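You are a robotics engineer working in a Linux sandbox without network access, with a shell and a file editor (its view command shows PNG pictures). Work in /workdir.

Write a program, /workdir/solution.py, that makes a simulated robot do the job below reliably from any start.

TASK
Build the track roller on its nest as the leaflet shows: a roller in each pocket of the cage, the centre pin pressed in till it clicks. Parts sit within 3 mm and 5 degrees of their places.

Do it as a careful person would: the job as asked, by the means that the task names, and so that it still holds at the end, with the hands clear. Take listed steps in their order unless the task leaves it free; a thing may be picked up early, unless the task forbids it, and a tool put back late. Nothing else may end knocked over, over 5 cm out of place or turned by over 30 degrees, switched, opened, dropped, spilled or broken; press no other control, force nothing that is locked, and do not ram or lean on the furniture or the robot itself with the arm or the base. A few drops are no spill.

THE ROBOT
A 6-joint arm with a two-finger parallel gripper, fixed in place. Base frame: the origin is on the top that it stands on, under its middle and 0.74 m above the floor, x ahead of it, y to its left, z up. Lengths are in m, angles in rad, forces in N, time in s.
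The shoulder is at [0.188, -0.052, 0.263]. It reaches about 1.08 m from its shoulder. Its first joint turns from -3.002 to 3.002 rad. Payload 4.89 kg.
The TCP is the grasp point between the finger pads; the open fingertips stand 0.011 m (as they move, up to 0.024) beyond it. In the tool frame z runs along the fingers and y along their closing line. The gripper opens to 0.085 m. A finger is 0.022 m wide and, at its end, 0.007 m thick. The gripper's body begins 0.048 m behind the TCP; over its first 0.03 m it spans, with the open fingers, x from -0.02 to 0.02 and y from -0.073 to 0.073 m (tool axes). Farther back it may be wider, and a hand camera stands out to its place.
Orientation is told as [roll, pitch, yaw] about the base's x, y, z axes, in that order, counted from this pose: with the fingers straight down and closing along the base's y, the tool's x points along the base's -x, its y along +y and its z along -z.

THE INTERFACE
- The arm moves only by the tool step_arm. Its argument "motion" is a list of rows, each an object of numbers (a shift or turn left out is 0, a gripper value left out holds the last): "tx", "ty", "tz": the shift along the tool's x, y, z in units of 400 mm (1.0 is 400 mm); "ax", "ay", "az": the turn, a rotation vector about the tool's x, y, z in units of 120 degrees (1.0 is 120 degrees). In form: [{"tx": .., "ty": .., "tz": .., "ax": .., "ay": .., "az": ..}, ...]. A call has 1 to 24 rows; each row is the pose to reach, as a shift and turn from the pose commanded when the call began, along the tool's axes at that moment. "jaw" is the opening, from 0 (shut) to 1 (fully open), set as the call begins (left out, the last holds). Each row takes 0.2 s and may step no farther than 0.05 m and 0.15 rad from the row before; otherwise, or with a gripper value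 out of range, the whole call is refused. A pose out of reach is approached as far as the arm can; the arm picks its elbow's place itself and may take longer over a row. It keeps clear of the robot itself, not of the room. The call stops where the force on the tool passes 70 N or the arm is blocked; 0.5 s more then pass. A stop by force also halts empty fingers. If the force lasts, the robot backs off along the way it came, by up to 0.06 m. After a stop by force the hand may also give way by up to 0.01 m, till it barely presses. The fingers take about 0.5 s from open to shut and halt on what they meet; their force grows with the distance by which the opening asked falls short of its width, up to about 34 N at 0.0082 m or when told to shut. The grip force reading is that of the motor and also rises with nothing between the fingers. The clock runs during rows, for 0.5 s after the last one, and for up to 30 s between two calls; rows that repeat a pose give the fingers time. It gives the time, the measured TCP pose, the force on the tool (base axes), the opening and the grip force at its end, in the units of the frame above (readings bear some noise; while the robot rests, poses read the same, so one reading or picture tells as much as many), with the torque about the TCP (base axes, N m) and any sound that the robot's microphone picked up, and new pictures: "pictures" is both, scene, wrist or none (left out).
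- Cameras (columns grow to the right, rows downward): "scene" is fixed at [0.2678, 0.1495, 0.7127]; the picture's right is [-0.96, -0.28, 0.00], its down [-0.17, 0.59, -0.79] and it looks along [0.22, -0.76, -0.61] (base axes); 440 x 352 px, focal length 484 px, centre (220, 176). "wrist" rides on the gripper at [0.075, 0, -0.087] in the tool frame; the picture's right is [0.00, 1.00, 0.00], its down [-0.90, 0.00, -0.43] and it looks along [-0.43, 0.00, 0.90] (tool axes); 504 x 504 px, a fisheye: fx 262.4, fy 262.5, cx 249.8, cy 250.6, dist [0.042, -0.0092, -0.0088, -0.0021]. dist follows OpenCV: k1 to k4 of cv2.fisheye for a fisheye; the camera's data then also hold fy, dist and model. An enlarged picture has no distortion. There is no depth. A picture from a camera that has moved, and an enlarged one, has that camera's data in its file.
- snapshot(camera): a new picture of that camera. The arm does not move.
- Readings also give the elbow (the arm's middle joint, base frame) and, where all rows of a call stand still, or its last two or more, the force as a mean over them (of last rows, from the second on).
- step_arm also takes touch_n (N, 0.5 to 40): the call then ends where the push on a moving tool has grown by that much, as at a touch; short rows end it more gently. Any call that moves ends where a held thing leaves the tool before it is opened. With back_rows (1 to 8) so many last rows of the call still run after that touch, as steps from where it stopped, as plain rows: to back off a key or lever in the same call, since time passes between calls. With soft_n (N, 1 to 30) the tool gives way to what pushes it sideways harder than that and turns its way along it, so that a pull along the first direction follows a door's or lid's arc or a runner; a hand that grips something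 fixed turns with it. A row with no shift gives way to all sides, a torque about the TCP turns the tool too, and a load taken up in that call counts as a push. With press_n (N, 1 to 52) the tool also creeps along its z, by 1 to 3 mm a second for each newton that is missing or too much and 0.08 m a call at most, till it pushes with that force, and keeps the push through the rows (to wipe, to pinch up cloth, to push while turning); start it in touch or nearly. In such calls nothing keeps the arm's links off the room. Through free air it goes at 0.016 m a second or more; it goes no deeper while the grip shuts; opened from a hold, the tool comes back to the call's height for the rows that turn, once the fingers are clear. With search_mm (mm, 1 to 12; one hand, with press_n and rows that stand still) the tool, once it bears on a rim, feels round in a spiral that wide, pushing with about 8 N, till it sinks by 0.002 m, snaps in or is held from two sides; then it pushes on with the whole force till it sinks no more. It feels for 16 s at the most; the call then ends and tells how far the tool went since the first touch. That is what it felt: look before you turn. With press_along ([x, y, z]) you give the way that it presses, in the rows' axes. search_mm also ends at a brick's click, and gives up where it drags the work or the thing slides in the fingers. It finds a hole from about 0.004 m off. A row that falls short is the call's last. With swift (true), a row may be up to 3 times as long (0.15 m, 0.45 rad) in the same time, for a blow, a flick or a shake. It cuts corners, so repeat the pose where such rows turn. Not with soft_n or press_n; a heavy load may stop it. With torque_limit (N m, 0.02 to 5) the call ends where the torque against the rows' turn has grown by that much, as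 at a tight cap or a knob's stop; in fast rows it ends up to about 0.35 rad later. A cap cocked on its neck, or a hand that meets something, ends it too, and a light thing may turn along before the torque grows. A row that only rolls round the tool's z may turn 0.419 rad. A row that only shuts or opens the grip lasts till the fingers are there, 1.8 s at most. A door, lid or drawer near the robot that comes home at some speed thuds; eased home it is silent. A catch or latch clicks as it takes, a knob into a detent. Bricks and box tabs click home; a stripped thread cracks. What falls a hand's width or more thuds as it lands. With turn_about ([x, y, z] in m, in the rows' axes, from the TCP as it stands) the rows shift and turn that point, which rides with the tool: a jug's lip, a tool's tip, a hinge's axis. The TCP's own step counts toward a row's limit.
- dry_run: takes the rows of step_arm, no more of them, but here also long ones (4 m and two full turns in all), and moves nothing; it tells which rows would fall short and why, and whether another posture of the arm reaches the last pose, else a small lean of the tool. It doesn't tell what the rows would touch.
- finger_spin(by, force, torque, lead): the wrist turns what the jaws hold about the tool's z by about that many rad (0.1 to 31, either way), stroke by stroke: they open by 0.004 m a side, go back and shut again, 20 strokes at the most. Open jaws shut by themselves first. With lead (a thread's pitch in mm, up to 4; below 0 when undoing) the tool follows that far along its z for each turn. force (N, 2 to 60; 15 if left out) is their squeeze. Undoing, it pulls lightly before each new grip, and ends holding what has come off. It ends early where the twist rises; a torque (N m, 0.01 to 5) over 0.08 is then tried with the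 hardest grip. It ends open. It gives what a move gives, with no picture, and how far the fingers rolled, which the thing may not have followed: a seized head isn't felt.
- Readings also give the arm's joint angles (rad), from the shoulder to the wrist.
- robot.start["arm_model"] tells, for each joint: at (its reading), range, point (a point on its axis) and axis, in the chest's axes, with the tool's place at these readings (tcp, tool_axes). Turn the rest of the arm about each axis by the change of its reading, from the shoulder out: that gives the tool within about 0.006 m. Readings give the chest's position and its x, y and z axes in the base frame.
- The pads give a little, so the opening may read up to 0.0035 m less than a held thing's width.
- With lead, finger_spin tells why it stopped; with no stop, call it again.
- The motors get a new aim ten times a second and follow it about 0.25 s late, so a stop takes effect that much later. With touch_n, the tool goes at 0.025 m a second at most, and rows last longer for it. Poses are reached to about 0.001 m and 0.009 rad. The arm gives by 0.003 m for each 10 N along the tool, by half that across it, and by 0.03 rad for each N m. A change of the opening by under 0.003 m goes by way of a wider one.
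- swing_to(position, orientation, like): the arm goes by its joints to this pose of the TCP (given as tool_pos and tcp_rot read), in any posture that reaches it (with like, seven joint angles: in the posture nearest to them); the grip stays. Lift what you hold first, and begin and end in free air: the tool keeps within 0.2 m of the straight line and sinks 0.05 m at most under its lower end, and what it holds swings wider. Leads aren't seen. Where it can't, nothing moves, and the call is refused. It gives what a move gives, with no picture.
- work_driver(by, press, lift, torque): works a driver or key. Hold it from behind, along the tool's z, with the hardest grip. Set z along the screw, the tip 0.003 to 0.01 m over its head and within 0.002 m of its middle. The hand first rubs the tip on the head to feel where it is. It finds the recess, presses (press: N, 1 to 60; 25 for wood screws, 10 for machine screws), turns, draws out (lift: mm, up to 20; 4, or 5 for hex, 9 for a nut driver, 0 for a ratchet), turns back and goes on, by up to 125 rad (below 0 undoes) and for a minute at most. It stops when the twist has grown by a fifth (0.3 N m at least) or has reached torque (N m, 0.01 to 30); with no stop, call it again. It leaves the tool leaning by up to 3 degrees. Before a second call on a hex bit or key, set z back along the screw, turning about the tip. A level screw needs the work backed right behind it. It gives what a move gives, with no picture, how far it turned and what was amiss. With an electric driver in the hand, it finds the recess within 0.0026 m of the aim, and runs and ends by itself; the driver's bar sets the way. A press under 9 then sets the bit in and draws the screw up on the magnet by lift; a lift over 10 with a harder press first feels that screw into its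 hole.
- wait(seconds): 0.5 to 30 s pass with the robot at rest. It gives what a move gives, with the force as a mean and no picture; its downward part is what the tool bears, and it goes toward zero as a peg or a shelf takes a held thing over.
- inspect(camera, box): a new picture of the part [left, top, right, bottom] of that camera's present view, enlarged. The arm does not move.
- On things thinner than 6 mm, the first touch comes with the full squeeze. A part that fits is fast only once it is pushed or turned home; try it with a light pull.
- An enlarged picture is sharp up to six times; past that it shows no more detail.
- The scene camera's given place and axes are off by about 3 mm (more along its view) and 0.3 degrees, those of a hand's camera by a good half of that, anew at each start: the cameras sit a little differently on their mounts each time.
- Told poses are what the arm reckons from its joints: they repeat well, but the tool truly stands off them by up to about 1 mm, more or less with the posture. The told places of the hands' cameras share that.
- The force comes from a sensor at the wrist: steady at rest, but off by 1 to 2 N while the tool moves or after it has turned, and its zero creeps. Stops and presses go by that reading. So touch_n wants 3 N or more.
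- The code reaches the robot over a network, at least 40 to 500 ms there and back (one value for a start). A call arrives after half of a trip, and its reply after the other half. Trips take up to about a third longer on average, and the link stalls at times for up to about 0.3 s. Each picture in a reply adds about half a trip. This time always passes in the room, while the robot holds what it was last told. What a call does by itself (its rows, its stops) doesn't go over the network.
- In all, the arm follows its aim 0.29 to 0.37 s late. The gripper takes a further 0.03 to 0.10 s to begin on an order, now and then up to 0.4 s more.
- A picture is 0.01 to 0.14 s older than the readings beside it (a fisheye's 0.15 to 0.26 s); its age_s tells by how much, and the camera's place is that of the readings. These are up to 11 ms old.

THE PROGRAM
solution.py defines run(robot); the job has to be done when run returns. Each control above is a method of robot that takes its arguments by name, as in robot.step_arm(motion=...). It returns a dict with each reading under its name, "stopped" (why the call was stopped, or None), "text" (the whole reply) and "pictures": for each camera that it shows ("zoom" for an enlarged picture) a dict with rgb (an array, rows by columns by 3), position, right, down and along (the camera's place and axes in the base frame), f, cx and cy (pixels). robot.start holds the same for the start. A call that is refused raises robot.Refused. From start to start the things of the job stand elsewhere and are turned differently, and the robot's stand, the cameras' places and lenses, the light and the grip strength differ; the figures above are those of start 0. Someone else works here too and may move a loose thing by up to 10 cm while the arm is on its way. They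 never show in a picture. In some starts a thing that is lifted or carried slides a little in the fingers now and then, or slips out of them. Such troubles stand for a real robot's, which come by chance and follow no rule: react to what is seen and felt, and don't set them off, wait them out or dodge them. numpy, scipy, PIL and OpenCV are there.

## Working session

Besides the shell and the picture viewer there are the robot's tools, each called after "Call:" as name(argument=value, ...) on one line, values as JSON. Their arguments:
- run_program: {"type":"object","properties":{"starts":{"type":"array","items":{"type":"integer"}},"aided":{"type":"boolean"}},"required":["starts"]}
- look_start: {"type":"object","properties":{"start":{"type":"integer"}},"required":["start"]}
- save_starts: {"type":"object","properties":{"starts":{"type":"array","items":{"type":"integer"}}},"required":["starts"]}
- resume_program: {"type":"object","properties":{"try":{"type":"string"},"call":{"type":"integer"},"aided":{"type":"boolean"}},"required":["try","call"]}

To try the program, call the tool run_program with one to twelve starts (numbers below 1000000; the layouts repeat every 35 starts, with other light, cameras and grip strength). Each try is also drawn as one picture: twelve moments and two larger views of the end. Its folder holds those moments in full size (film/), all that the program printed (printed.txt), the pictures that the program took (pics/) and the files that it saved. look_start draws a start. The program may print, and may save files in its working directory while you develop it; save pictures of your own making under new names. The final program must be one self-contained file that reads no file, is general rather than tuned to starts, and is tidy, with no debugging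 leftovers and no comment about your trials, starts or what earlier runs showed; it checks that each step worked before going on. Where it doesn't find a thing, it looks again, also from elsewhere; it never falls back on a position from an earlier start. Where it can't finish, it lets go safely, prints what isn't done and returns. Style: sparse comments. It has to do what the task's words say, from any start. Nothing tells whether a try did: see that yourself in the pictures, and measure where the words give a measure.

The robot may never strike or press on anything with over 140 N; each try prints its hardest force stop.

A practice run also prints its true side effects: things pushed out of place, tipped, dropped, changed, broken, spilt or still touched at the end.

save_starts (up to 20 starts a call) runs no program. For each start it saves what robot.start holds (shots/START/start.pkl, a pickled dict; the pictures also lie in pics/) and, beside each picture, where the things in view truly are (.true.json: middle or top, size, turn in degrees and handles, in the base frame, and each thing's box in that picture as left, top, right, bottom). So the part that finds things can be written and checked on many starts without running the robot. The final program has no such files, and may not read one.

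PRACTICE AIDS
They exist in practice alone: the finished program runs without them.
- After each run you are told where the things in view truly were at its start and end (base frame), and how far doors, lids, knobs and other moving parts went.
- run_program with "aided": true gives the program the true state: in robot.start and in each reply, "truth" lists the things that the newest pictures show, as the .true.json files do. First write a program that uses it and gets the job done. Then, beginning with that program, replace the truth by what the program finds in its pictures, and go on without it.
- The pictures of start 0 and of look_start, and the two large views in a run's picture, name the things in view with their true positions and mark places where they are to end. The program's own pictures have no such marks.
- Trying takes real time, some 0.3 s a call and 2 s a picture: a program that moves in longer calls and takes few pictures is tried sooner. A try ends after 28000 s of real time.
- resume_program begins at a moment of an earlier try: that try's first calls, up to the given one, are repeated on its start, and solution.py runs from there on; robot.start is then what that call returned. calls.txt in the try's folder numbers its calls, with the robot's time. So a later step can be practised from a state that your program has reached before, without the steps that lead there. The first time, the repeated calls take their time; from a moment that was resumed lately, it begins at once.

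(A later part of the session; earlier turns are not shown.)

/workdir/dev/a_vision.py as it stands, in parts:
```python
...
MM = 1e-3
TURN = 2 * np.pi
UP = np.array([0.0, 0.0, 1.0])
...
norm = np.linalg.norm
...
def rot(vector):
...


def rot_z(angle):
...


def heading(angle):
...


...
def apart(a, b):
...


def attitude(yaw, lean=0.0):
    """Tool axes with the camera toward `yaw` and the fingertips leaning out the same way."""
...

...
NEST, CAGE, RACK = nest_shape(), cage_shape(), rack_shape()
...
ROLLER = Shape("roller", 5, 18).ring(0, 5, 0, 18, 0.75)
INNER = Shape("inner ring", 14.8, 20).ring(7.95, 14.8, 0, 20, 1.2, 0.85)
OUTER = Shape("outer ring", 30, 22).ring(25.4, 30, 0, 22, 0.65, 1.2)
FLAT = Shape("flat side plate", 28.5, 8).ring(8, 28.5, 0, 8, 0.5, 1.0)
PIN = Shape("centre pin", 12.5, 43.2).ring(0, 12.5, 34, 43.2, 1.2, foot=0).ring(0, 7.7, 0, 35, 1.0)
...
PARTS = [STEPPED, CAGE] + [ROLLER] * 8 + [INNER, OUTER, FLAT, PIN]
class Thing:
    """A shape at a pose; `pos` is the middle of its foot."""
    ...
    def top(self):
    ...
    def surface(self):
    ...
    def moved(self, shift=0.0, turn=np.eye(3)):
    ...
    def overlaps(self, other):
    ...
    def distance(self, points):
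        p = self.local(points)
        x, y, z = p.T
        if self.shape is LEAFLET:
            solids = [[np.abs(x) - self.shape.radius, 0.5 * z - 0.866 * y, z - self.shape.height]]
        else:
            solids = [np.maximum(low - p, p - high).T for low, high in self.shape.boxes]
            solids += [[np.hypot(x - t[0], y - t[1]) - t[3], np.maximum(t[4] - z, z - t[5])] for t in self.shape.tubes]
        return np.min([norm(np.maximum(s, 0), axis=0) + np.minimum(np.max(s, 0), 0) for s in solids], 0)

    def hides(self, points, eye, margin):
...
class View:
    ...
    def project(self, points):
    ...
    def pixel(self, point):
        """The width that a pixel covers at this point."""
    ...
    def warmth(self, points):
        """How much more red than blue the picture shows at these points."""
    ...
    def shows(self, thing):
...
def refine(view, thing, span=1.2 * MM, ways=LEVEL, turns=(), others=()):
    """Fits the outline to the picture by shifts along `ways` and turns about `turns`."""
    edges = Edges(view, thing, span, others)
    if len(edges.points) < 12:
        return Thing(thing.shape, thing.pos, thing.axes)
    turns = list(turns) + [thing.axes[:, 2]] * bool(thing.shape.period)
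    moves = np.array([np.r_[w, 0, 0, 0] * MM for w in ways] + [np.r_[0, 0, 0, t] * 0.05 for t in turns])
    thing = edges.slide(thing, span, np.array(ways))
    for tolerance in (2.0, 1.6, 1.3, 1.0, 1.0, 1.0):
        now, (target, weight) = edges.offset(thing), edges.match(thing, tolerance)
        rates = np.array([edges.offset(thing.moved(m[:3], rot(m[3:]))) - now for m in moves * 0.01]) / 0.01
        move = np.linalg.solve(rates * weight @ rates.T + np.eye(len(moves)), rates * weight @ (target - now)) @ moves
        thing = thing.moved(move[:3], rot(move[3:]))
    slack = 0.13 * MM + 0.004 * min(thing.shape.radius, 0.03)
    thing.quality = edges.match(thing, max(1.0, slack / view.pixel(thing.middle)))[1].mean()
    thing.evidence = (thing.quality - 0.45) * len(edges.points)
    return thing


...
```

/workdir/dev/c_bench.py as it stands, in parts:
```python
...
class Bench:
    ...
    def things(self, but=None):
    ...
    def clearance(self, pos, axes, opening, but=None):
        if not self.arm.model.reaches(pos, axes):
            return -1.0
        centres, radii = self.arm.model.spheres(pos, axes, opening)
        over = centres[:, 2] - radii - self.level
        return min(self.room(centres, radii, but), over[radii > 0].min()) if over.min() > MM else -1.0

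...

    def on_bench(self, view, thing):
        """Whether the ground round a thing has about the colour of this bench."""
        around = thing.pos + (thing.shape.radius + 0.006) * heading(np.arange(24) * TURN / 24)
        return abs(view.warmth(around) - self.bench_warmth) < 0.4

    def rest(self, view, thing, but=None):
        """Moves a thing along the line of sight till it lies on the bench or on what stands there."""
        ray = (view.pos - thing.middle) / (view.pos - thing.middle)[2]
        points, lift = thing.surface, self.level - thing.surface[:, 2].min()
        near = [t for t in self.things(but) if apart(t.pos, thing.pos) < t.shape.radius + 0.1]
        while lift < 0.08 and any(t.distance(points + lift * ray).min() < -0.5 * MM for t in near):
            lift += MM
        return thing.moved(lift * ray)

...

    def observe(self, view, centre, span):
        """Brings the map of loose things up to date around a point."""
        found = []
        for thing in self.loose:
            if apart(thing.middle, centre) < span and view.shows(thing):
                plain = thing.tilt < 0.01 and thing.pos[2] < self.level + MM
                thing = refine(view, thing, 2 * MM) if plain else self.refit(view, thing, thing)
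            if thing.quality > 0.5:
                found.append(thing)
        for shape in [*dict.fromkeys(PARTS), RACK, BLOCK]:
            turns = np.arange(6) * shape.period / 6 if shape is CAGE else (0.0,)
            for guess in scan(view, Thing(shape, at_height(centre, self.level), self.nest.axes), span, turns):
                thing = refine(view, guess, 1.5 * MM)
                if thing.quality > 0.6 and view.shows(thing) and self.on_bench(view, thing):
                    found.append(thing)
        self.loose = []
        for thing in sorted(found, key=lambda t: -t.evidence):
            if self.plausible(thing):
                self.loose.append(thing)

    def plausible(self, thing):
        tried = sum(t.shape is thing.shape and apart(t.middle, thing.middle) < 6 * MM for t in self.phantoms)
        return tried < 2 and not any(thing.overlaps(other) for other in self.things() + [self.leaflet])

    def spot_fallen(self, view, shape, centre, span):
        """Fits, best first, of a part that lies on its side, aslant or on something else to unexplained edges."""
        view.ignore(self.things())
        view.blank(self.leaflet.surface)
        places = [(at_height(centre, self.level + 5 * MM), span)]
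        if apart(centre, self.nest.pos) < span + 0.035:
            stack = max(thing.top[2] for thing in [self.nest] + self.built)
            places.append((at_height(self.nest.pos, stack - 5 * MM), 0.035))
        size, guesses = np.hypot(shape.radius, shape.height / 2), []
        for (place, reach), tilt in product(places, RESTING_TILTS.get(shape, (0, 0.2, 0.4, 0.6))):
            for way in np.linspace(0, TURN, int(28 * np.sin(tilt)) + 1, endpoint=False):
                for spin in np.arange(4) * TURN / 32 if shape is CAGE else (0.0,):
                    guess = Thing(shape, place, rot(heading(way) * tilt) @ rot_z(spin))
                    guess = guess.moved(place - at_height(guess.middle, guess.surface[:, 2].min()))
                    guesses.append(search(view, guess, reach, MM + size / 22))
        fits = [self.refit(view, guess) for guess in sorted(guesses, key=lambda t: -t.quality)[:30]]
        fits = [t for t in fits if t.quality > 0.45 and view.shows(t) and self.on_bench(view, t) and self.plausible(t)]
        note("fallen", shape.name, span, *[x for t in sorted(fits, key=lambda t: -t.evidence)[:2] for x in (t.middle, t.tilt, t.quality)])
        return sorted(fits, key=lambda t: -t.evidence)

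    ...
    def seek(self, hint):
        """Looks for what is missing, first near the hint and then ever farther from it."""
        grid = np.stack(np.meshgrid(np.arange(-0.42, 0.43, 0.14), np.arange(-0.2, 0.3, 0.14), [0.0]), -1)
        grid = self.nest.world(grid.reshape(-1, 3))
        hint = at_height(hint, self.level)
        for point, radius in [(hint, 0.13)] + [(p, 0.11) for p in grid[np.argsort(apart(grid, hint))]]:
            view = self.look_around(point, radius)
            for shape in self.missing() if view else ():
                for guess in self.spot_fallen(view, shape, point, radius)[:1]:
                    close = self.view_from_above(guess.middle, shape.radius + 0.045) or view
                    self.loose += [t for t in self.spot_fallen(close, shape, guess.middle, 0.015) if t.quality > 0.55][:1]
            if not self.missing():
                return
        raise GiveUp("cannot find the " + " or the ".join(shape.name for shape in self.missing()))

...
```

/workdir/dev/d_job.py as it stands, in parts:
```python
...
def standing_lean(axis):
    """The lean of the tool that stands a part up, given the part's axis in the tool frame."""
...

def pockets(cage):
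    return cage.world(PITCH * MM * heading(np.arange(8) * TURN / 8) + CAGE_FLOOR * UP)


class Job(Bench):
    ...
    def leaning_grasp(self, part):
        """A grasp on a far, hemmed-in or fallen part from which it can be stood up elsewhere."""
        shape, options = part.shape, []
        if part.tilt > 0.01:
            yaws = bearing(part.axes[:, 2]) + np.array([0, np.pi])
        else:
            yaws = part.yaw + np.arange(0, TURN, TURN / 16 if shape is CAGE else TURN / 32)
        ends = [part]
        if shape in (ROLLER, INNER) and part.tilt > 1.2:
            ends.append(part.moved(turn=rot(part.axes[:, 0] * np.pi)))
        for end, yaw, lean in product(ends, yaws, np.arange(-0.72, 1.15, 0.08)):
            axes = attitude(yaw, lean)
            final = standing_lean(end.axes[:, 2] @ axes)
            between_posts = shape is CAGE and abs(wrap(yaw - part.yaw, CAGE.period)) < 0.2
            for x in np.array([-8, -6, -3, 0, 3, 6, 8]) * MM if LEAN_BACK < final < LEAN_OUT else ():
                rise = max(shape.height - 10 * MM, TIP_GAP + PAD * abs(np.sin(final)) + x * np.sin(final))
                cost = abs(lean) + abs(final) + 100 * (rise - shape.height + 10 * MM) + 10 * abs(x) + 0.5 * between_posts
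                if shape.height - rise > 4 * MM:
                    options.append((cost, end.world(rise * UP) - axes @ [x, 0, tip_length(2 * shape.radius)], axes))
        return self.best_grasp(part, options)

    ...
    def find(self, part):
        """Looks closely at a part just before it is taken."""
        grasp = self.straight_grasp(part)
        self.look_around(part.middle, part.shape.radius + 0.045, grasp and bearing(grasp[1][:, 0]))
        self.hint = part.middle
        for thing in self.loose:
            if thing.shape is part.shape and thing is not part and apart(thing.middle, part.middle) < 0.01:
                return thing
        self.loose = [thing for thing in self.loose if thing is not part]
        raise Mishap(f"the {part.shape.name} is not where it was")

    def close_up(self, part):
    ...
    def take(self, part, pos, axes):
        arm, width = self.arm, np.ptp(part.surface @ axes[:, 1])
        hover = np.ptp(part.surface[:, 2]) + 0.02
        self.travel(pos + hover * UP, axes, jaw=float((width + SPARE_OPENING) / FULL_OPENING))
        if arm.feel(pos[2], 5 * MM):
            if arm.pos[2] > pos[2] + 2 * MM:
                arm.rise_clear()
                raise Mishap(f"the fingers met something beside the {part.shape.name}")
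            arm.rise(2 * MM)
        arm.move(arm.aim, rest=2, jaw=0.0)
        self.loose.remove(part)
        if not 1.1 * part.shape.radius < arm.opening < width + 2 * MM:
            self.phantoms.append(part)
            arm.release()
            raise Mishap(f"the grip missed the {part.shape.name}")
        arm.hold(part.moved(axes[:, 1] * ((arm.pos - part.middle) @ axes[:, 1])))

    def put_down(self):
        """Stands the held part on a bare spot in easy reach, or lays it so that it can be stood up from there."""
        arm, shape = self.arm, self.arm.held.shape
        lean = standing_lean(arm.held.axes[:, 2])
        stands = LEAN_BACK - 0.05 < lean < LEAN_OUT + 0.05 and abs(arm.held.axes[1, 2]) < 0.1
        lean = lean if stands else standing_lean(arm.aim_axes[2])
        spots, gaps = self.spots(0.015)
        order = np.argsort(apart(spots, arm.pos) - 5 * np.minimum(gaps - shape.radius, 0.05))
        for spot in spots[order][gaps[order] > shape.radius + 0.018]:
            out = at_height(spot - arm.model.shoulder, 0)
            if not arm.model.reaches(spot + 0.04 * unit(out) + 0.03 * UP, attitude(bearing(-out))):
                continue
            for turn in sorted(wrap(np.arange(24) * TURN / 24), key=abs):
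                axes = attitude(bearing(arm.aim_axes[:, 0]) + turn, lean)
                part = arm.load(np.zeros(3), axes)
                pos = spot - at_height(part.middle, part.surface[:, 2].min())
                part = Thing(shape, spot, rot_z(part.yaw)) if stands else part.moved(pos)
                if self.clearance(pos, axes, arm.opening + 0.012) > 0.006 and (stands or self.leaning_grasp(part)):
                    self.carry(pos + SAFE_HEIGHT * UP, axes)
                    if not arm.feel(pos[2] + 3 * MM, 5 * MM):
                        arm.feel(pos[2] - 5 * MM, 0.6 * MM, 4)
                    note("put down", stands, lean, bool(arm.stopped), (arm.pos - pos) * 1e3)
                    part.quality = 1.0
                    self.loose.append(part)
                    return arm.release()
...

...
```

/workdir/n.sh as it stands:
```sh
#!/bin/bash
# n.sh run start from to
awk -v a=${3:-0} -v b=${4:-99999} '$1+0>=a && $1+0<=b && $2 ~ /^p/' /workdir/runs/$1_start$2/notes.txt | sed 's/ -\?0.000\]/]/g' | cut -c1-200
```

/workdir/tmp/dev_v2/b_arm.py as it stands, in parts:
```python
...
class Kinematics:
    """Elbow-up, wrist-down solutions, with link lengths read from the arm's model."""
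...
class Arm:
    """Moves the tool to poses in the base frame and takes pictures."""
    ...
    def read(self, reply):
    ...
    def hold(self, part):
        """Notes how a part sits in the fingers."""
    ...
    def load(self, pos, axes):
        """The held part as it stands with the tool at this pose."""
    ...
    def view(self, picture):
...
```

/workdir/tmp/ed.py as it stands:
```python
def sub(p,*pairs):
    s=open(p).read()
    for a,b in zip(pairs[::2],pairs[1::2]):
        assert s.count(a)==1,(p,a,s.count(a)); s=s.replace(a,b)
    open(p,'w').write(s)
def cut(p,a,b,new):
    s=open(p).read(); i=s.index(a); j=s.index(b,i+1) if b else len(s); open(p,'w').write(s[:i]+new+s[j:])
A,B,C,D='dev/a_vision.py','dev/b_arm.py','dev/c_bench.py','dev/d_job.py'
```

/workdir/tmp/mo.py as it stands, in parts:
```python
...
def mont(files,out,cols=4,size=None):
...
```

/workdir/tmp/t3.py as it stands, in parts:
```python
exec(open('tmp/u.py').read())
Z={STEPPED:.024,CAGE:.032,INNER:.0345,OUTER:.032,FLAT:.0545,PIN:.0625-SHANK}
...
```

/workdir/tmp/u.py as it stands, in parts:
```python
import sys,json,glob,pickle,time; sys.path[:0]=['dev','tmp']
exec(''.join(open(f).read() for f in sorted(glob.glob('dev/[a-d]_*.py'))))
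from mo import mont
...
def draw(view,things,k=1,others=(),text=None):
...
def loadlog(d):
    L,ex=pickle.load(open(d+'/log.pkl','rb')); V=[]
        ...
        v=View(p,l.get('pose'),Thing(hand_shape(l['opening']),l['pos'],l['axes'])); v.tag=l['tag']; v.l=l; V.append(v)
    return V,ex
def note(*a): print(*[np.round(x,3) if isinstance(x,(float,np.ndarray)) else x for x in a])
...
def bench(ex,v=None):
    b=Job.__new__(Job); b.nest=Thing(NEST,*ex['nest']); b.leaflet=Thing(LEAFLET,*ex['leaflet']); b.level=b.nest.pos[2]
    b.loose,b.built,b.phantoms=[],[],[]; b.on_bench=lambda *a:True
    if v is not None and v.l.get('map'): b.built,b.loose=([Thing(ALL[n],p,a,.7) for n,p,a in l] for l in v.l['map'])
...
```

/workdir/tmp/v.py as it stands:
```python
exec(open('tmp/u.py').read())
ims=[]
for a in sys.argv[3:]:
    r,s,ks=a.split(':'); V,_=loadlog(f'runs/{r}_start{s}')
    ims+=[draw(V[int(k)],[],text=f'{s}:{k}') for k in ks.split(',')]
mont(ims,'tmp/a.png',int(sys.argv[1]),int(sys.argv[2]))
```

```bash
cd /workdir && for s in 1 3 6 7 8 10; do echo == $s; ./n.sh 013 $s 45 330 | grep -v -E "took|fallen [a-z ]* 0.1100$" | cut -c1-150; done
```

```text
== 1
62 p12 rol 0.80 rac 0.86 ste 0.73 out 0.70 fla 0.78 inn 0.76 cen 0.79 blo 0.81 rol 0.81 rol 0.76 rol 0.75 rol 0.75 rol 0.76 rol 0.75 rol 0.74 rol 0.73
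79 p14 DROP roller [0.532 -0.199 0.092]
97 p16 DROP centre pin [0.355 -0.354 0.118]
119 p19 DROP roller [0.583 -0.320 0.092]
138 p21 DROP outer ring [0.620 -0.556 0.086]
144 p22 fallen roller 0.1300 [0.599 -0.590 0.027] 1.8916 0.6060 [0.638 -0.573 0.006] 1.4246 0.5260
154 p23 fallen roller 0.0150
154 p23 fallen outer ring 0.1300 [0.620 -0.556 0.023] 0.4881 0.4500
163 p24 fallen outer ring 0.0150
168 p25 fallen roller 0.1100 [0.614 -0.520 0.005] 1.5734 0.5353 [0.604 -0.465 0.013] 1.5568 0.5110
176 p26 fallen roller 0.0150
176 p26 fallen outer ring 0.1100 [0.620 -0.557 0.023] 0.4726 0.5785 [0.620 -0.557 0.023] 0.4817 0.5648
183 p27 fallen outer ring 0.0150
188 p28 fallen roller 0.1100 [0.626 -0.522 0.005] 1.5479 0.5472 [0.627 -0.522 0.006] 1.4846 0.5179
196 p29 fallen roller 0.0150 [0.620 -0.522 0.006] 1.4928 0.5004
240 p33 fallen roller 0.1100 [0.620 -0.345 0.012] 1.3582 0.5243 [0.613 -0.338 0.012] 1.7958 0.5192
248 p34 fallen roller 0.0150
305 p39 fallen roller 0.1100 [0.273 -0.396 0.006] 1.3858 0.4984
313 p40 fallen roller 0.0150 [0.267 -0.392 0.006] 1.4738 0.4509
321 p41 fallen roller 0.1100 [0.516 -0.194 0.005] 1.5816 0.7205 [0.516 -0.194 0.005] 1.5780 0.7114
328 p42 fallen roller 0.0150 [0.516 -0.193 0.005] 1.5625 0.8318 [0.516 -0.193 0.005] 1.5836 0.8050
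== 3
63 p12 ste 0.80 rol 0.77 rac 0.92 fla 0.82 out 0.73 inn 0.73 cen 0.79 blo 0.88 rol 0.83 rol 0.80 rol 0.78 rol 0.74 rol 0.72 rol 0.71 rol 0.64 rol 0.63
70 p13 rearrange outer ring [0.927 -0.475 0.011] 0.0000 0.7308 -0.3200
90 p13 put down True -0.3210 True [-0.090 0.544]
108 p15 DROP roller [0.532 -0.401 0.092]
113 p16 fallen roller 0.1300 [0.517 -0.386 0.005] 1.6359 0.6921 [0.517 -0.386 0.005] 1.6277 0.6874
123 p17 fallen roller 0.0150 [0.516 -0.386 0.005] 1.5575 0.7724 [0.516 -0.386 0.005] 1.5924 0.7482
126 p18 rearrange roller [0.516 -0.386 0.005] 1.5660 0.7290 1.0400
149 p18 put down True -0.5280 True [0.623 -0.193 0.065]
168 p20 DROP centre pin [0.579 -0.139 0.117]
190 p23 DROP roller [0.713 -0.275 0.092]
195 p24 fallen roller 0.1300 [0.704 -0.258 0.005] 1.5422 0.6695 [0.704 -0.258 0.005] 1.5430 0.6645
205 p25 fallen roller 0.0150 [0.704 -0.258 0.005] 1.5764 0.7707 [0.704 -0.258 0.005] 1.5608 0.7474
208 p26 rearrange roller [0.704 -0.258 0.005] 1.5750 0.7691 1.0400
225 p26 STOP stopped in row 10: the held thing left the tool; the commanded pose is now the measured one [0.702 -0.245 0.135] 0.0000
225 p26 MISHAP the roller slipped out
230 p27 fallen roller 0.1300 [0.706 -0.267 0.005] 1.6050 0.6655 [0.706 -0.267 0.005] 1.6147 0.6945
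240 p28 fallen roller 0.0150 [0.708 -0.267 0.005] 1.5537 0.7460 [0.708 -0.266 0.005] 1.5270 0.6523
243 p29 rearrange roller [0.708 -0.267 0.005] 1.5337 0.7148 0.9600
271 p29 put down True -0.5757 True [-0.021 0.280 0.335]
292 p31 DROP flat side plate [0.609 -0.397 0.083]
== 6
51 p12 rol 0.81 ste 0.83 rac 0.90 out 0.76 fla 0.78 inn 0.65 blo 0.88 cen 0.74 rol 0.82 rol 0.79 rol 0.77 rol 0.76 rol 0.74 rol 0.70 rol 0.70 rol 0.68
65 p14 DROP roller [0.514 -0.301 0.093]
80 p15 MISHAP the grip missed the centre pin
82 p16 fallen centre pin 0.1300 [0.532 -0.053 0.011] 1.3994 0.8191 [0.527 -0.054 0.018] 1.8758 0.5532
94 p17 fallen centre pin 0.0150 [0.532 -0.053 0.010] 1.4280 0.7019 [0.543 -0.042 0.012] 1.5785 0.4842
96 p18 rearrange centre pin [0.533 -0.053 0.010] 1.4303 0.7011 0.0000
110 p18 put down False 0.0000 True [0.211 0.295 0.256]
115 p19 rearrange centre pin [0.435 -0.032 0.010] 1.4274 0.7303 -0.4800
135 p19 put down True 0.9494 True [0.308 0.572 0.314]
151 p21 DROP centre pin [0.481 -0.081 0.118]
168 p24 DROP roller [0.564 -0.447 0.091]
183 p26 DROP outer ring [0.689 -0.370 0.086]
== 7
65 p12 rol 0.81 ste 0.79 rac 0.91 out 0.75 fla 0.74 inn 0.66 blo 0.89 cen 0.74 rol 0.77 rol 0.76 rol 0.73 rol 0.74 rol 0.73 rol 0.72 rol 0.64
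69 p13 fallen roller 0.1300 [0.723 0.060 0.009] 0.0000 0.5786 [0.721 0.057 0.009] 0.5348 0.5348
79 p14 fallen roller 0.0150 [0.724 0.059 0.009] 0.0000 0.9172
85 p15 rearrange stepped side plate [1.061 0.074 0.005] 0.0000 0.7042 -0.4800
106 p15 put down True -0.4780 True [0.947 -0.402 0.400]
125 p17 DROP roller [0.538 0.007 0.092]
149 p20 DROP centre pin [0.628 0.122 0.115]
170 p23 DROP roller [0.774 0.107 0.092]
175 p24 fallen roller 0.1300 [0.784 0.131 0.005] 1.6044 0.7090 [0.784 0.131 0.005] 1.5910 0.7025
185 p25 fallen roller 0.0150 [0.783 0.131 0.005] 1.5249 0.6226 [0.787 0.133 0.005] 1.5379 0.4987
188 p26 rearrange roller [0.785 0.132 0.005] 1.5243 0.6895 1.0400
211 p26 put down True -0.4873 True [0.470 -0.395 0.393]
234 p28 DROP outer ring [0.794 0.176 0.086]
240 p29 fallen outer ring 0.1300 [0.791 0.170 0.020] 0.3684 0.6435 [0.791 0.170 0.020] 0.3721 0.6420
248 p30 fallen outer ring 0.0150 [0.790 0.170 0.021] 0.3924 0.6523
252 p31 rearrange outer ring [0.790 0.170 0.021] 0.3904 0.7582 -0.0000
271 p31 put down True 0.3904 True [0.380 -0.452 0.687]
== 8
58 p12 rac 0.93 rol 0.83 out 0.80 ste 0.80 fla 0.81 inn 0.68 cen 0.84 blo 0.89 rol 0.81 rol 0.80 rol 0.80 rol 0.79 rol 0.78 rol 0.78 rol 0.75 rol 0.72
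63 p13 rearrange inner ring [0.817 -0.557 0.010] 0.0000 0.8719 0.1600
80 p13 put down True 0.1610 True [0.225 -0.329 0.200]
95 p14 MISHAP the grip missed the roller
106 p16 DROP roller [0.748 -0.366 0.092]
124 p19 DROP centre pin [0.634 -0.211 0.115]
129 p20 fallen roller 0.1300
139 p21 fallen roller 0.1100 [0.762 -0.368 0.005] 1.5040 0.5809 [0.762 -0.369 0.005] 1.6452 0.5936
146 p22 fallen roller 0.0150 [0.763 -0.370 0.005] 1.6092 0.6804 [0.763 -0.370 0.005] 1.6089 0.6695
148 p23 rearrange roller [0.762 -0.370 0.005] 1.5913 0.7081 0.9600
156 p23 Traceback (most recent call last):
== 10
67 p12 rol 0.81 rac 0.88 ste 0.74 out 0.75 fla 0.75 inn 0.65 blo 0.83 rol 0.80 rol 0.73 rol 0.72 rol 0.69 cen 0.63 rol 0.68 rol 0.64 rol 0.63 rol 0.61
84 p14 DROP roller [0.656 -0.443 0.092]
105 p16 DROP centre pin [0.651 -0.512 0.116]
111 p17 fallen centre pin 0.1300 [0.649 -0.523 0.012] 1.3174 0.6161 [0.649 -0.523 0.012] 1.3153 0.6118
125 p18 fallen centre pin 0.0150 [0.649 -0.523 0.010] 1.4303 0.4856
129 p19 fallen centre pin 0.1100 [0.651 -0.522 0.029] 1.4581 0.4575
139 p20 fallen centre pin 0.0150
156 p22 fallen centre pin 0.1100 [0.672 -0.509 0.016] 1.0660 0.4628
166 p23 fallen centre pin 0.0150
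319 p36 fallen centre pin 0.1100 [0.589 -0.158 0.017] 1.8096 0.4614
329 p37 fallen centre pin 0.0150
```

```bash
cd /workdir && python3 tmp/v.py 4 450 013:1:15,22,24,27 013:10:17,18,20,22 013:8:22,23 013:6:17,19; grep -A12 Traceback runs/013_start8/notes.txt | tail -5
```

```text
    self.put_down()
    ~~~~~~~~~~~~~^^
  File "solution.py", line 1114, in put_down
    raise GiveUp(f"there is no room to put down the {shape.name}")
<run_path>.GiveUp: there is no room to put down the roller
```

View /workdir/tmp/a.png

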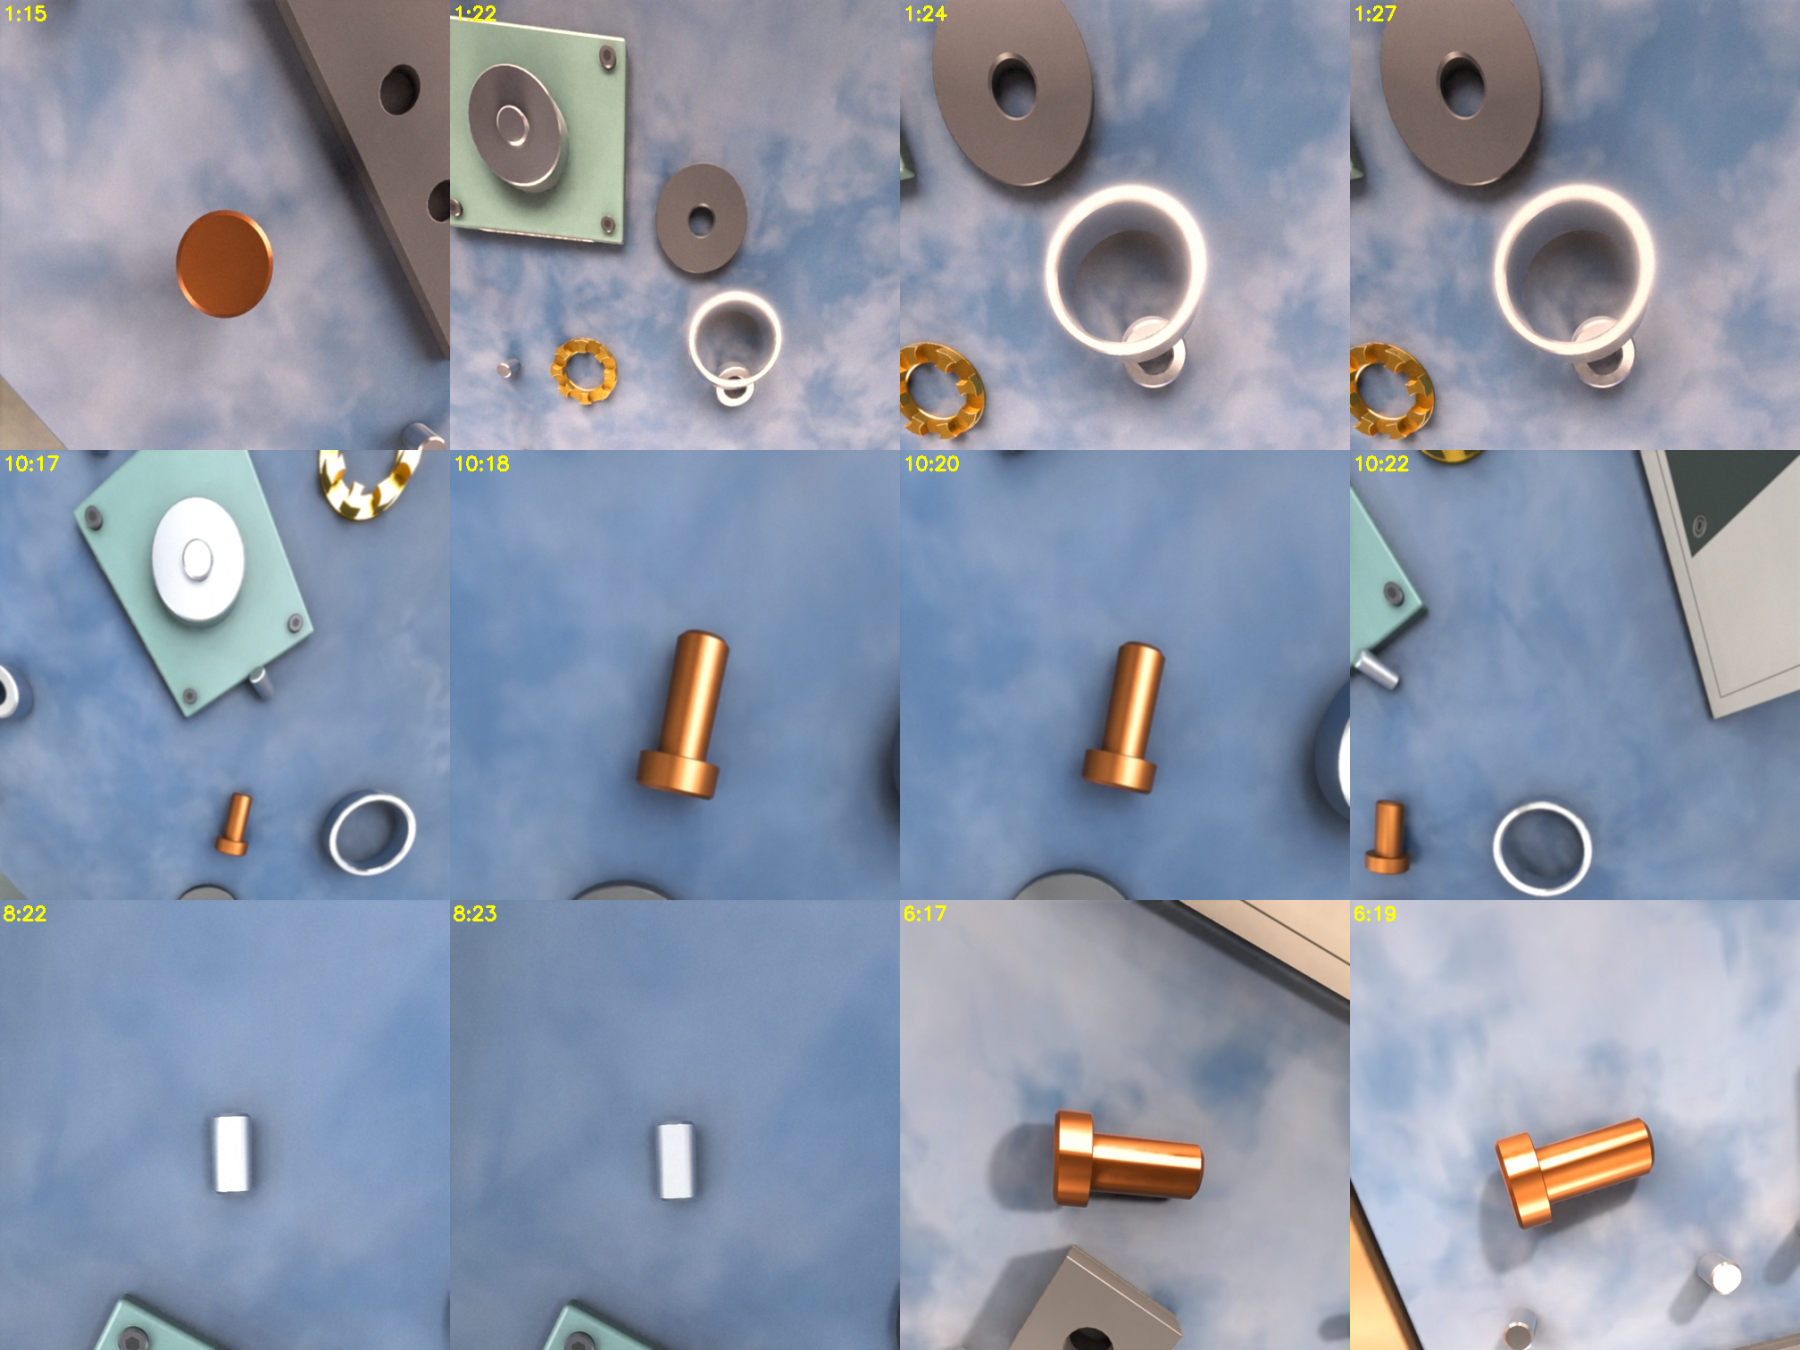

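```bash
cd /workdir && cat > tmp/t4.py <<'E'
src=open('tmp/u.py').read().replace("exec(''.join(open(f).read()","exec(''.join(open(f).read().replace('t.quality > 0.45 and view.shows','t.quality > 0.1 and view.shows')")
exec(src)
ims=[]
for s,k,sh,p in ((1,24,OUTER,(.62,-.557)),(1,27,OUTER,(.62,-.557)),(10,18,PIN,(.649,-.523)),(10,20,PIN,(.649,-.523)),(6,17,PIN,(.532,-.053)),(7,25,ROLLER,(.783,.131)),(8,22,ROLLER,(.763,-.37)),(1,29,ROLLER,(.62,-.522))):
    V,ex=loadlog(f'runs/013_start{s}'); v=V[k]; b=bench(ex,v)
    f=b.spot_fallen(v,sh,np.r_[p,0],.015); f=max(f,key=lambda t:t.quality)
    im=draw(v,[f],3); c=(v.project(f.middle)*3).astype(int); h=int(3*1.3*np.hypot(sh.radius,sh.height/2)/v.pixel(f.middle))
    im=im[max(c[1]-h,0):c[1]+h,max(c[0]-h,0):c[0]+h].copy(); cv2.putText(im,'%.2f'%f.quality,(3,25),0,1,(0,255,255),2); ims.append(im)
mont(ims,'tmp/a.png',4,480)
E
python3 tmp/t4.py
```

```text
fallen outer ring 0.015 [ 0.625 -0.554  0.035] 0.229 0.291 [ 0.624 -0.553  0.034] 0.396 0.304
fallen outer ring 0.015 [ 0.624 -0.555  0.03 ] 0.311 0.325 [ 0.625 -0.555  0.036] 0.238 0.272
fallen centre pin 0.015 [ 0.652 -0.522  0.01 ] 1.429 0.643 [ 0.652 -0.525  0.015] 1.166 0.371
fallen centre pin 0.015 [ 0.651 -0.52   0.028] 1.448 0.381 [ 0.651 -0.525  0.024] 1.183 0.355
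fallen centre pin 0.015 [ 0.532 -0.053  0.01 ] 1.428 0.709 [ 0.534 -0.055  0.013] 1.589 0.369
fallen roller 0.015 [0.783 0.131 0.005] 1.527 0.631 [0.784 0.132 0.005] 1.512 0.469
fallen roller 0.015 [ 0.763 -0.37   0.005] 1.581 0.74 [ 0.763 -0.37   0.005] 1.595 0.678
fallen roller 0.015 [ 0.62  -0.522  0.006] 1.489 0.498 [ 0.608 -0.519  0.005] 1.564 0.437
```

View /workdir/tmp/a.png

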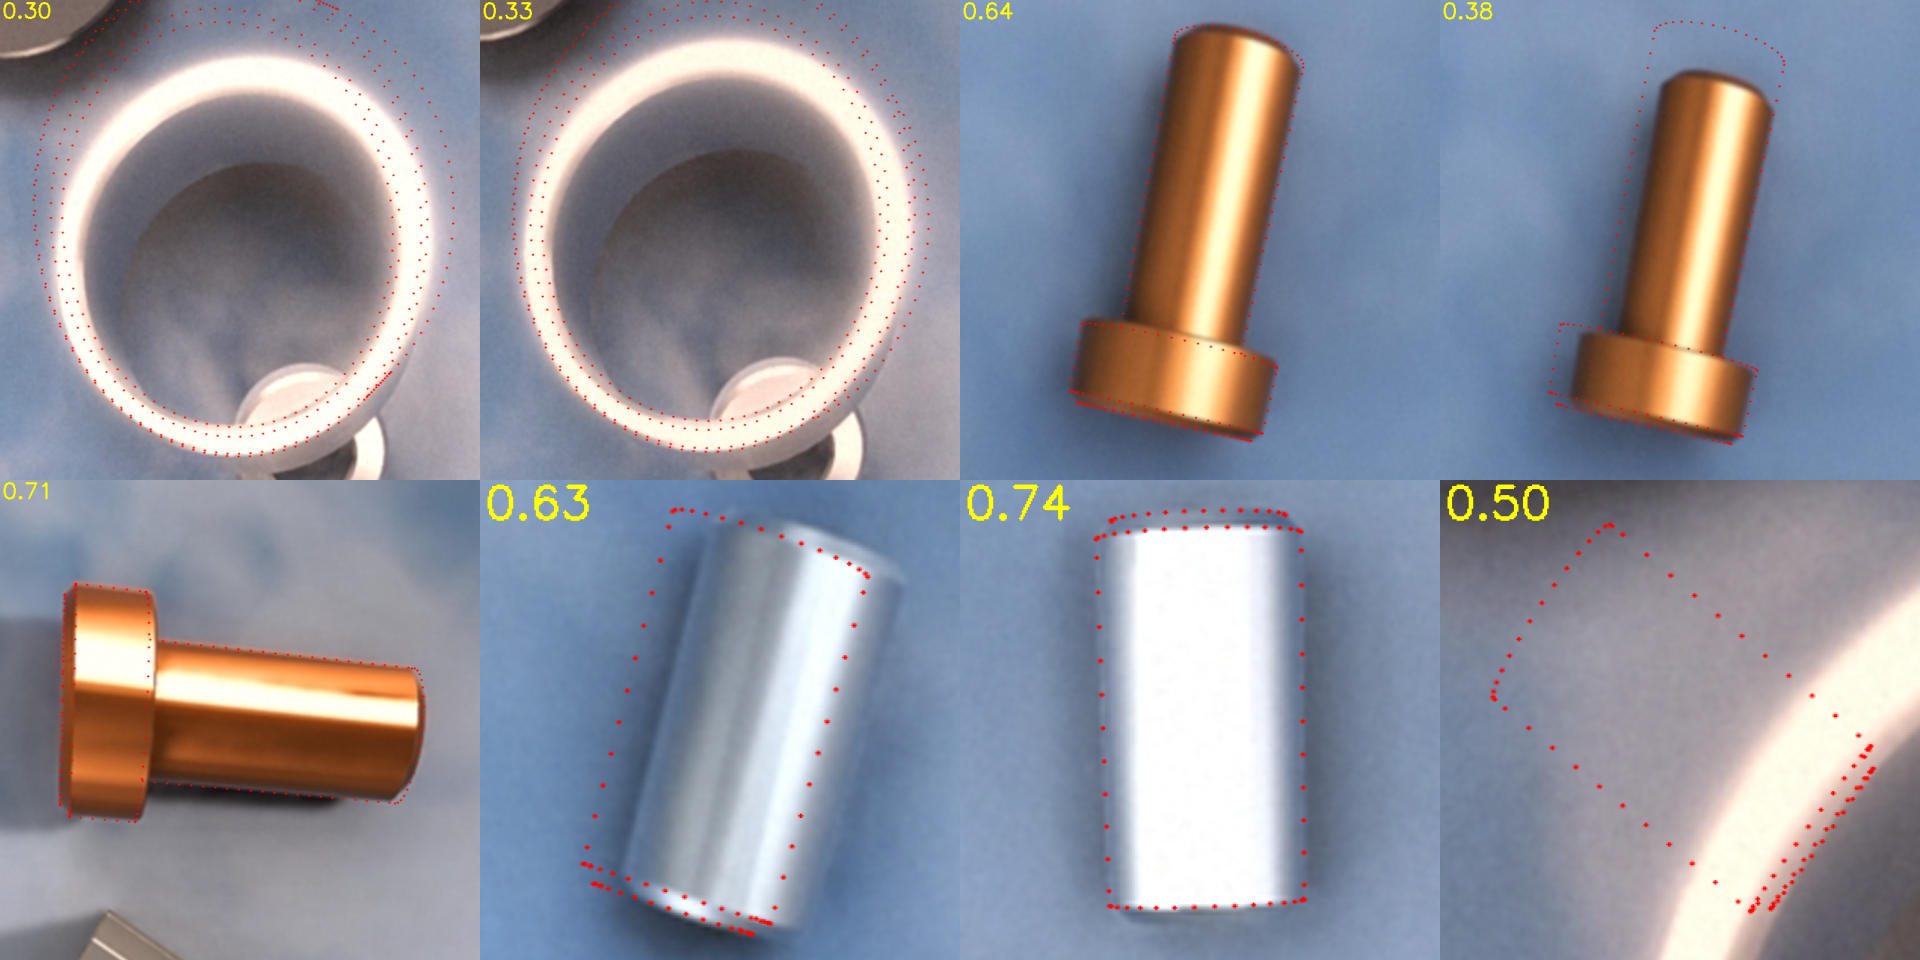

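```bash
cd /workdir && python3 - <<'E'
exec(open('/workdir/tmp/ed.py').read())
sub(A,'''            solids += [[np.hypot(x - t[0], y - t[1]) - t[3], np.maximum(t[4] - z, z - t[5])] for t in self.shape.tubes]
''','''            for tx, ty, inner, outer, low, high in self.shape.tubes:
                r = np.hypot(x - tx, y - ty)
                solids.append([np.maximum(r - outer, inner - r if self.shape is OUTER else -1),
                               np.maximum(low - z, z - high)])
''',
'''    turns = list(turns) + [thing.axes[:, 2]] * bool(thing.shape.period)
''','''    widest = max(2.0, 0.5 * span / view.pixel(thing.middle) * bool(len(turns)))
    turns = list(turns) + [thing.axes[:, 2]] * bool(thing.shape.period)
''','for tolerance in (2.0, 1.6, 1.3, 1.0, 1.0, 1.0):','for tolerance in np.r_[np.geomspace(widest, 1, int(2 * widest)), 1, 1]:')
cut(C,'    def rest(','    def observe','''    def rest(self, view, thing, supports):
        """Moves a thing along the line of sight till it lies on the bench or on one of the supports."""
        ray = (view.pos - thing.middle) / (view.pos - thing.middle)[2]
        points, lift = thing.surface, self.level - thing.surface[:, 2].min()
        while lift < 0.08 and any(t.distance(points + lift * ray).min() < -0.5 * MM for t in supports):
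            lift += MM
        return thing.moved(lift * ray)

    def refit(self, view, guess, but=None):
        """Fits a thing that may lie aslant, or on something else."""
        fits, near = [], [t for t in self.things(but) if t.distance(guess.surface).min() < 5 * MM]
        for supports in ([], near) if near else ([],):
            thing = guess
            for span in (3 * MM, 1.5 * MM, MM):
                thing = refine(view, self.rest(view, thing, supports), span, turns=thing.axes.T[:2])
            if thing.tilt < min(0.3, 2.5 * MM / thing.shape.radius):
                thing = Thing(thing.shape, thing.middle - thing.shape.height / 2 * UP, rot_z(thing.yaw))
            fits.append(refine(view, self.rest(view, thing, supports)))
        return max(fits, key=lambda fit: fit.quality - any(fit.overlaps(t) for t in near))

''')
sub(C,"def spot_fallen(self, view, shape, centre, span):","def spot_fallen(self, view, shape, centre, span, *guesses):",
"size, guesses = np.hypot(shape.radius, shape.height / 2), []","size, guesses = np.hypot(shape.radius, shape.height / 2), list(guesses)",
"self.spot_fallen(close, shape, guess.middle, 0.015)","self.spot_fallen(close, shape, guess.middle, 0.015, guess)")
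sub(D,"shape.radius + 0.018","shape.radius + 0.021")
E
python3 tmp/t4.py; cat > tmp/t5.py <<'E'
exec(open('tmp/u.py').read())
V,ex=loadlog('runs/013_start10'); b=bench(ex,V[20]); print([(t.shape.name,t.pos) for t in b.loose if apart(t.pos,np.r_[.65,-.52,0])<.05])
V,ex=loadlog('runs/013_start8'); b=bench(ex,V[23]); st=pickle.load(open('shots/8/start.pkl','rb'))
b.arm=a=Arm.__new__(Arm); a.model=Kinematics(st); a.aim=a.pos=V[23].l['pos']; a.aim_axes=a.axes=V[23].l['axes']
part=[t for t in b.loose if t.tilt>.5][0]; part=b.refit(V[23],part,part); b.loose=[t for t in b.loose if t.tilt<.5]+[part]
g=b.leaning_grasp(part); print(part.tilt,g, standing_lean(part.axes[:,2]@g[1]))
E
python3 tmp/t5.py
```

```text
fallen outer ring 0.015 [ 0.619 -0.558  0.025] 0.231 0.347 [ 0.62  -0.558  0.024] 0.312 0.349
fallen outer ring 0.015 [ 0.619 -0.558  0.025] 0.235 0.376 [ 0.62  -0.558  0.025] 0.333 0.348
fallen centre pin 0.015 [ 0.652 -0.522  0.01 ] 1.43 0.641 [ 0.649 -0.521  0.011] 1.497 0.448
fallen centre pin 0.015 [ 0.651 -0.52   0.028] 1.447 0.374 [ 0.651 -0.52   0.029] 1.448 0.366
fallen centre pin 0.015 [ 0.532 -0.053  0.01 ] 1.428 0.703 [ 0.545 -0.042  0.012] 1.578 0.462
fallen roller 0.015 [0.783 0.131 0.005] 1.519 0.637 [0.783 0.131 0.005] 1.522 0.634
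fallen roller 0.015 [ 0.763 -0.37   0.005] 1.579 0.72 [ 0.763 -0.37   0.005] 1.622 0.586
fallen roller 0.015 [ 0.618 -0.522  0.006] 1.488 0.48 [ 0.612 -0.536  0.005] 1.629 0.367
[('roller', array([ 0.6568, -0.5368, -0.0004]))]
1.5904487588472416 (array([ 0.7439, -0.3652,  0.0238]), array([[ 0.5582, -0.2292,  0.7974],
       [-0.1315, -0.9734, -0.1878],
       [ 0.8192,  0.    , -0.5735]])) 2.550448758847241
```

```bash
cd /workdir && python3 - <<'E'
exec(open('/workdir/tmp/ed.py').read())
sub(C,"over[radii > 0].min()) if","over[radii > 0].min() + 5 * MM) if",
'''    def on_bench(self, view, thing):
        """Whether the ground round a thing has about the colour of this bench."""
        around = thing.pos + (thing.shape.radius + 0.006) * heading(np.arange(24) * TURN / 24)
        return abs(view.warmth(around) - self.bench_warmth) < 0.4
''','''    def looks_right(self, view, thing):
        """Whether a thing is in view and on this bench, and a roller is of steel."""
        circle = heading(np.arange(24) * TURN / 24)
        if thing.shape is ROLLER and view.warmth(thing.middle + 0.004 * circle) > 0.5:
            return False
        ground = view.warmth(thing.pos + (thing.shape.radius + 0.008) * circle)
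        return view.shows(thing) and ground - self.bench_warmth < 0.4
''',
"view.shows(thing) and self.on_bench(view, thing)","self.looks_right(view, thing)",
"view.shows(t) and self.on_bench(view, t)","self.looks_right(view, t)",
'''        tried = sum(t.shape is thing.shape and apart(t.middle, thing.middle) < 6 * MM for t in self.phantoms)
''','''        tried = sum(t.shape is thing.shape and norm(t.middle - thing.middle) < 5 * MM and abs(t.tilt - thing.tilt) < 0.3
                    for t in self.phantoms)
''',
'''        fits = [self.refit(view, guess) for guess in sorted(guesses, key=lambda t: -t.quality)[:30]]
''','''        fits = [self.refit(view, guess) for guess in [*seeds, *sorted(guesses, key=lambda t: -t.quality)[:24]]]
''',"span, *guesses):","span, *seeds):","list(guesses)","[]")
sub(D,'''        ends = [part]
        if shape in (ROLLER, INNER) and part.tilt > 1.2:
            ends.append(part.moved(turn=rot(part.axes[:, 0] * np.pi)))
        for end, yaw, lean in product(ends, yaws, np.arange(-0.72, 1.15, 0.08)):
            axes = attitude(yaw, lean)
''','''        for yaw, lean in product(yaws, np.arange(-0.72, 1.15, 0.08)):
            axes = attitude(yaw, lean)
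            end = facing(part, axes)
''',
'''def pockets(cage):''','''def facing(part, axes):
    """A part whose ends are alike, with the end nearer to the hand as its top."""
    if part.shape in (ROLLER, INNER, OUTER, FLAT) and part.axes[:, 2] @ axes[:, 2] > 0:
        return part.moved(turn=rot(part.axes[:, 0] * np.pi))
    return part


def pockets(cage):''',
"arm.hold(part.moved(axes","arm.hold(facing(part, axes).moved(axes",
'''        self.loose = [thing for thing in self.loose if thing is not part]
''','''        self.loose = [thing for thing in self.loose if thing is not part]
        self.phantoms.append(part)
''')
sub('/workdir/tmp/u.py',"b.on_bench=lambda *a:True","b.bench_warmth=ex.get('warm',0)")
sub('/workdir/tmp/u.py',"    return V,ex","""    n=Thing(NEST,*ex['nest']); v=next(v for v in V if 'measure_nest' in v.tag); a=n.pos+.06*heading(np.arange(60)*TURN/60); ex['warm']=v.warmth(a[~n.hides(a,v.pos,2*MM)])
    return V,ex""")
E
cat > tmp/t4.py <<'E'
src=open('tmp/u.py').read().replace("exec(''.join(open(f).read()","exec(''.join(open(f).read().replace('t.quality > 0.45 and self.looks','t.quality > 0.1 and self.looks')")
exec(src)
ims=[]
for s,k0,k,sh,p in ((1,22,24,OUTER,(.62,-.557)),(1,25,27,OUTER,(.62,-.557)),(7,29,30,OUTER,(.79,.17)),(10,17,18,PIN,(.649,-.523)),(6,16,17,PIN,(.532,-.053)),(7,24,25,ROLLER,(.783,.131)),(8,21,22,ROLLER,(.763,-.37))):
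    V,ex=loadlog(f'runs/013_start{s}'); v=V[k]; b=bench(ex,v); t0=time.time(); print(ex['warm'])
    g=b.spot_fallen(V[k0],sh,np.r_[p,0],.11)[0]; print(time.time()-t0)
    f=b.spot_fallen(v,sh,g.middle,.015,g)[0]
    im=draw(v,[f],3); c=(v.project(f.middle)*3).astype(int); h=int(3*1.3*np.hypot(sh.radius,sh.height/2)/v.pixel(f.middle))
    im=im[max(c[1]-h,0):c[1]+h,max(c[0]-h,0):c[0]+h].copy(); cv2.putText(im,'%.2f'%f.quality,(3,25),0,1,(0,255,255),2); ims.append(im)
mont(ims,'tmp/a.png',4,480)
E
python3 tmp/t4.py
```

```text
-0.10211491584777832
fallen outer ring 0.11 [ 0.62  -0.556  0.024] 0.301 0.53 [ 0.62  -0.557  0.021] 0.379 0.491
3.773451805114746
fallen outer ring 0.015 [ 0.619 -0.558  0.025] 0.256 0.364 [ 0.624 -0.553  0.032] 0.303 0.325
-0.10211491584777832
fallen outer ring 0.11 [ 0.62  -0.557  0.021] 0.396 0.647 [ 0.62  -0.557  0.021] 0.402 0.644
3.6815407276153564
fallen outer ring 0.015 [ 0.619 -0.558  0.025] 0.219 0.392 [ 0.624 -0.555  0.03 ] 0.315 0.325
-0.3817300796508789
fallen outer ring 0.11 [0.791 0.17  0.02 ] 0.367 0.646 [0.791 0.17  0.02 ] 0.361 0.646
3.4557998180389404
fallen outer ring 0.015 [0.79  0.17  0.021] 0.386 0.667 [0.79  0.17  0.021] 0.39 0.653
-0.3227388858795166
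fallen centre pin 0.11 [ 0.649 -0.523  0.012] 1.321 0.611 [ 0.649 -0.523  0.012] 1.319 0.609
8.222933292388916
fallen centre pin 0.015 [ 0.652 -0.522  0.01 ] 1.431 0.641 [ 0.652 -0.522  0.01 ] 1.429 0.638
-0.12962746620178223
fallen centre pin 0.11 [ 0.532 -0.053  0.011] 1.4 0.822 [ 0.531 -0.053  0.012] 1.319 0.692
7.0454418659210205
fallen centre pin 0.015 [ 0.532 -0.053  0.01 ] 1.429 0.708 [ 0.532 -0.053  0.01 ] 1.428 0.705
-0.3817300796508789
fallen roller 0.11 [0.784 0.131 0.005] 1.609 0.711 [0.784 0.131 0.005] 1.594 0.712
6.009185791015625
fallen roller 0.015 [0.785 0.132 0.005] 1.653 0.646 [0.785 0.132 0.006] 1.666 0.648
-0.35346388816833496
fallen roller 0.11 [ 0.762 -0.368  0.005] 1.503 0.561 [ 0.762 -0.368  0.005] 1.639 0.575
5.315152406692505
fallen roller 0.015 [ 0.763 -0.37   0.005] 1.584 0.721 [ 0.763 -0.37   0.005] 1.611 0.678
```

```bash
cd /workdir && cat > tmp/t6.py <<'E'
src=open('tmp/u.py').read().replace("exec(''.join(open(f).read()","exec(''.join(open(f).read().replace('t.quality > 0.45 and self.looks','t.quality > 0.1 and self.looks')")
exec(src); note=lambda *a:0
cv2.setNumThreads(1)
s=sys.argv[1]; V,ex=loadlog(f'runs/013_start{s}'); b=bench(ex,V[13])
for k in (7,8,9,11,13):
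    r=[]
    for sh in dict.fromkeys(PARTS):
        v=V[k]; c=v.pos+v.axes[:,2]*v.pos[2]/-v.axes[2,2]
        f=b.spot_fallen(v,sh,c,.12 if k<13 else .04); r.append('%s %.2f'%(sh.name[:8],max([t.quality for t in f]+[0])))
    print(s,k,*r,flush=True)
E
export OMP_NUM_THREADS=1 OPENBLAS_NUM_THREADS=1; (timeout 560 python3 tmp/t6.py 1 & timeout 560 python3 tmp/t6.py 6; wait)
```

```text
1 7 stepped  0.28 roller c 0.28 roller 0.51 inner ri 0.45 outer ri 0.25 flat sid 0.29 centre p 0.30
6 7 stepped  0.23 roller c 0.24 roller 0.61 inner ri 0.39 outer ri 0.26 flat sid 0.29 centre p 0.40
1 8 stepped  0.31 roller c 0.29 roller 0.58 inner ri 0.42 outer ri 0.33 flat sid 0.34 centre p 0.41
6 8 stepped  0.25 roller c 0.24 roller 0.46 inner ri 0.36 outer ri 0.26 flat sid 0.21 centre p 0.42
1 9 stepped  0.26 roller c 0.20 roller 0.51 inner ri 0.43 outer ri 0.31 flat sid 0.29 centre p 0.33
6 9 stepped  0.24 roller c 0.30 roller 0.56 inner ri 0.46 outer ri 0.30 flat sid 0.32 centre p 0.38
1 11 stepped  0.15 roller c 0.15 roller 0.31 inner ri 0.20 outer ri 0.15 flat sid 0.17 centre p 0.19
6 11 stepped  0.21 roller c 0.00 roller 0.51 inner ri 0.35 outer ri 0.00 flat sid 0.20 centre p 0.34
1 13 stepped  0.00 roller c 0.00 roller 0.00 inner ri 0.00 outer ri 0.00 flat sid 0.00 centre p 0.00
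6 13 stepped  0.00 roller c 0.00 roller 0.00 inner ri 0.00 outer ri 0.00 flat sid 0.00 centre p 0.00
```

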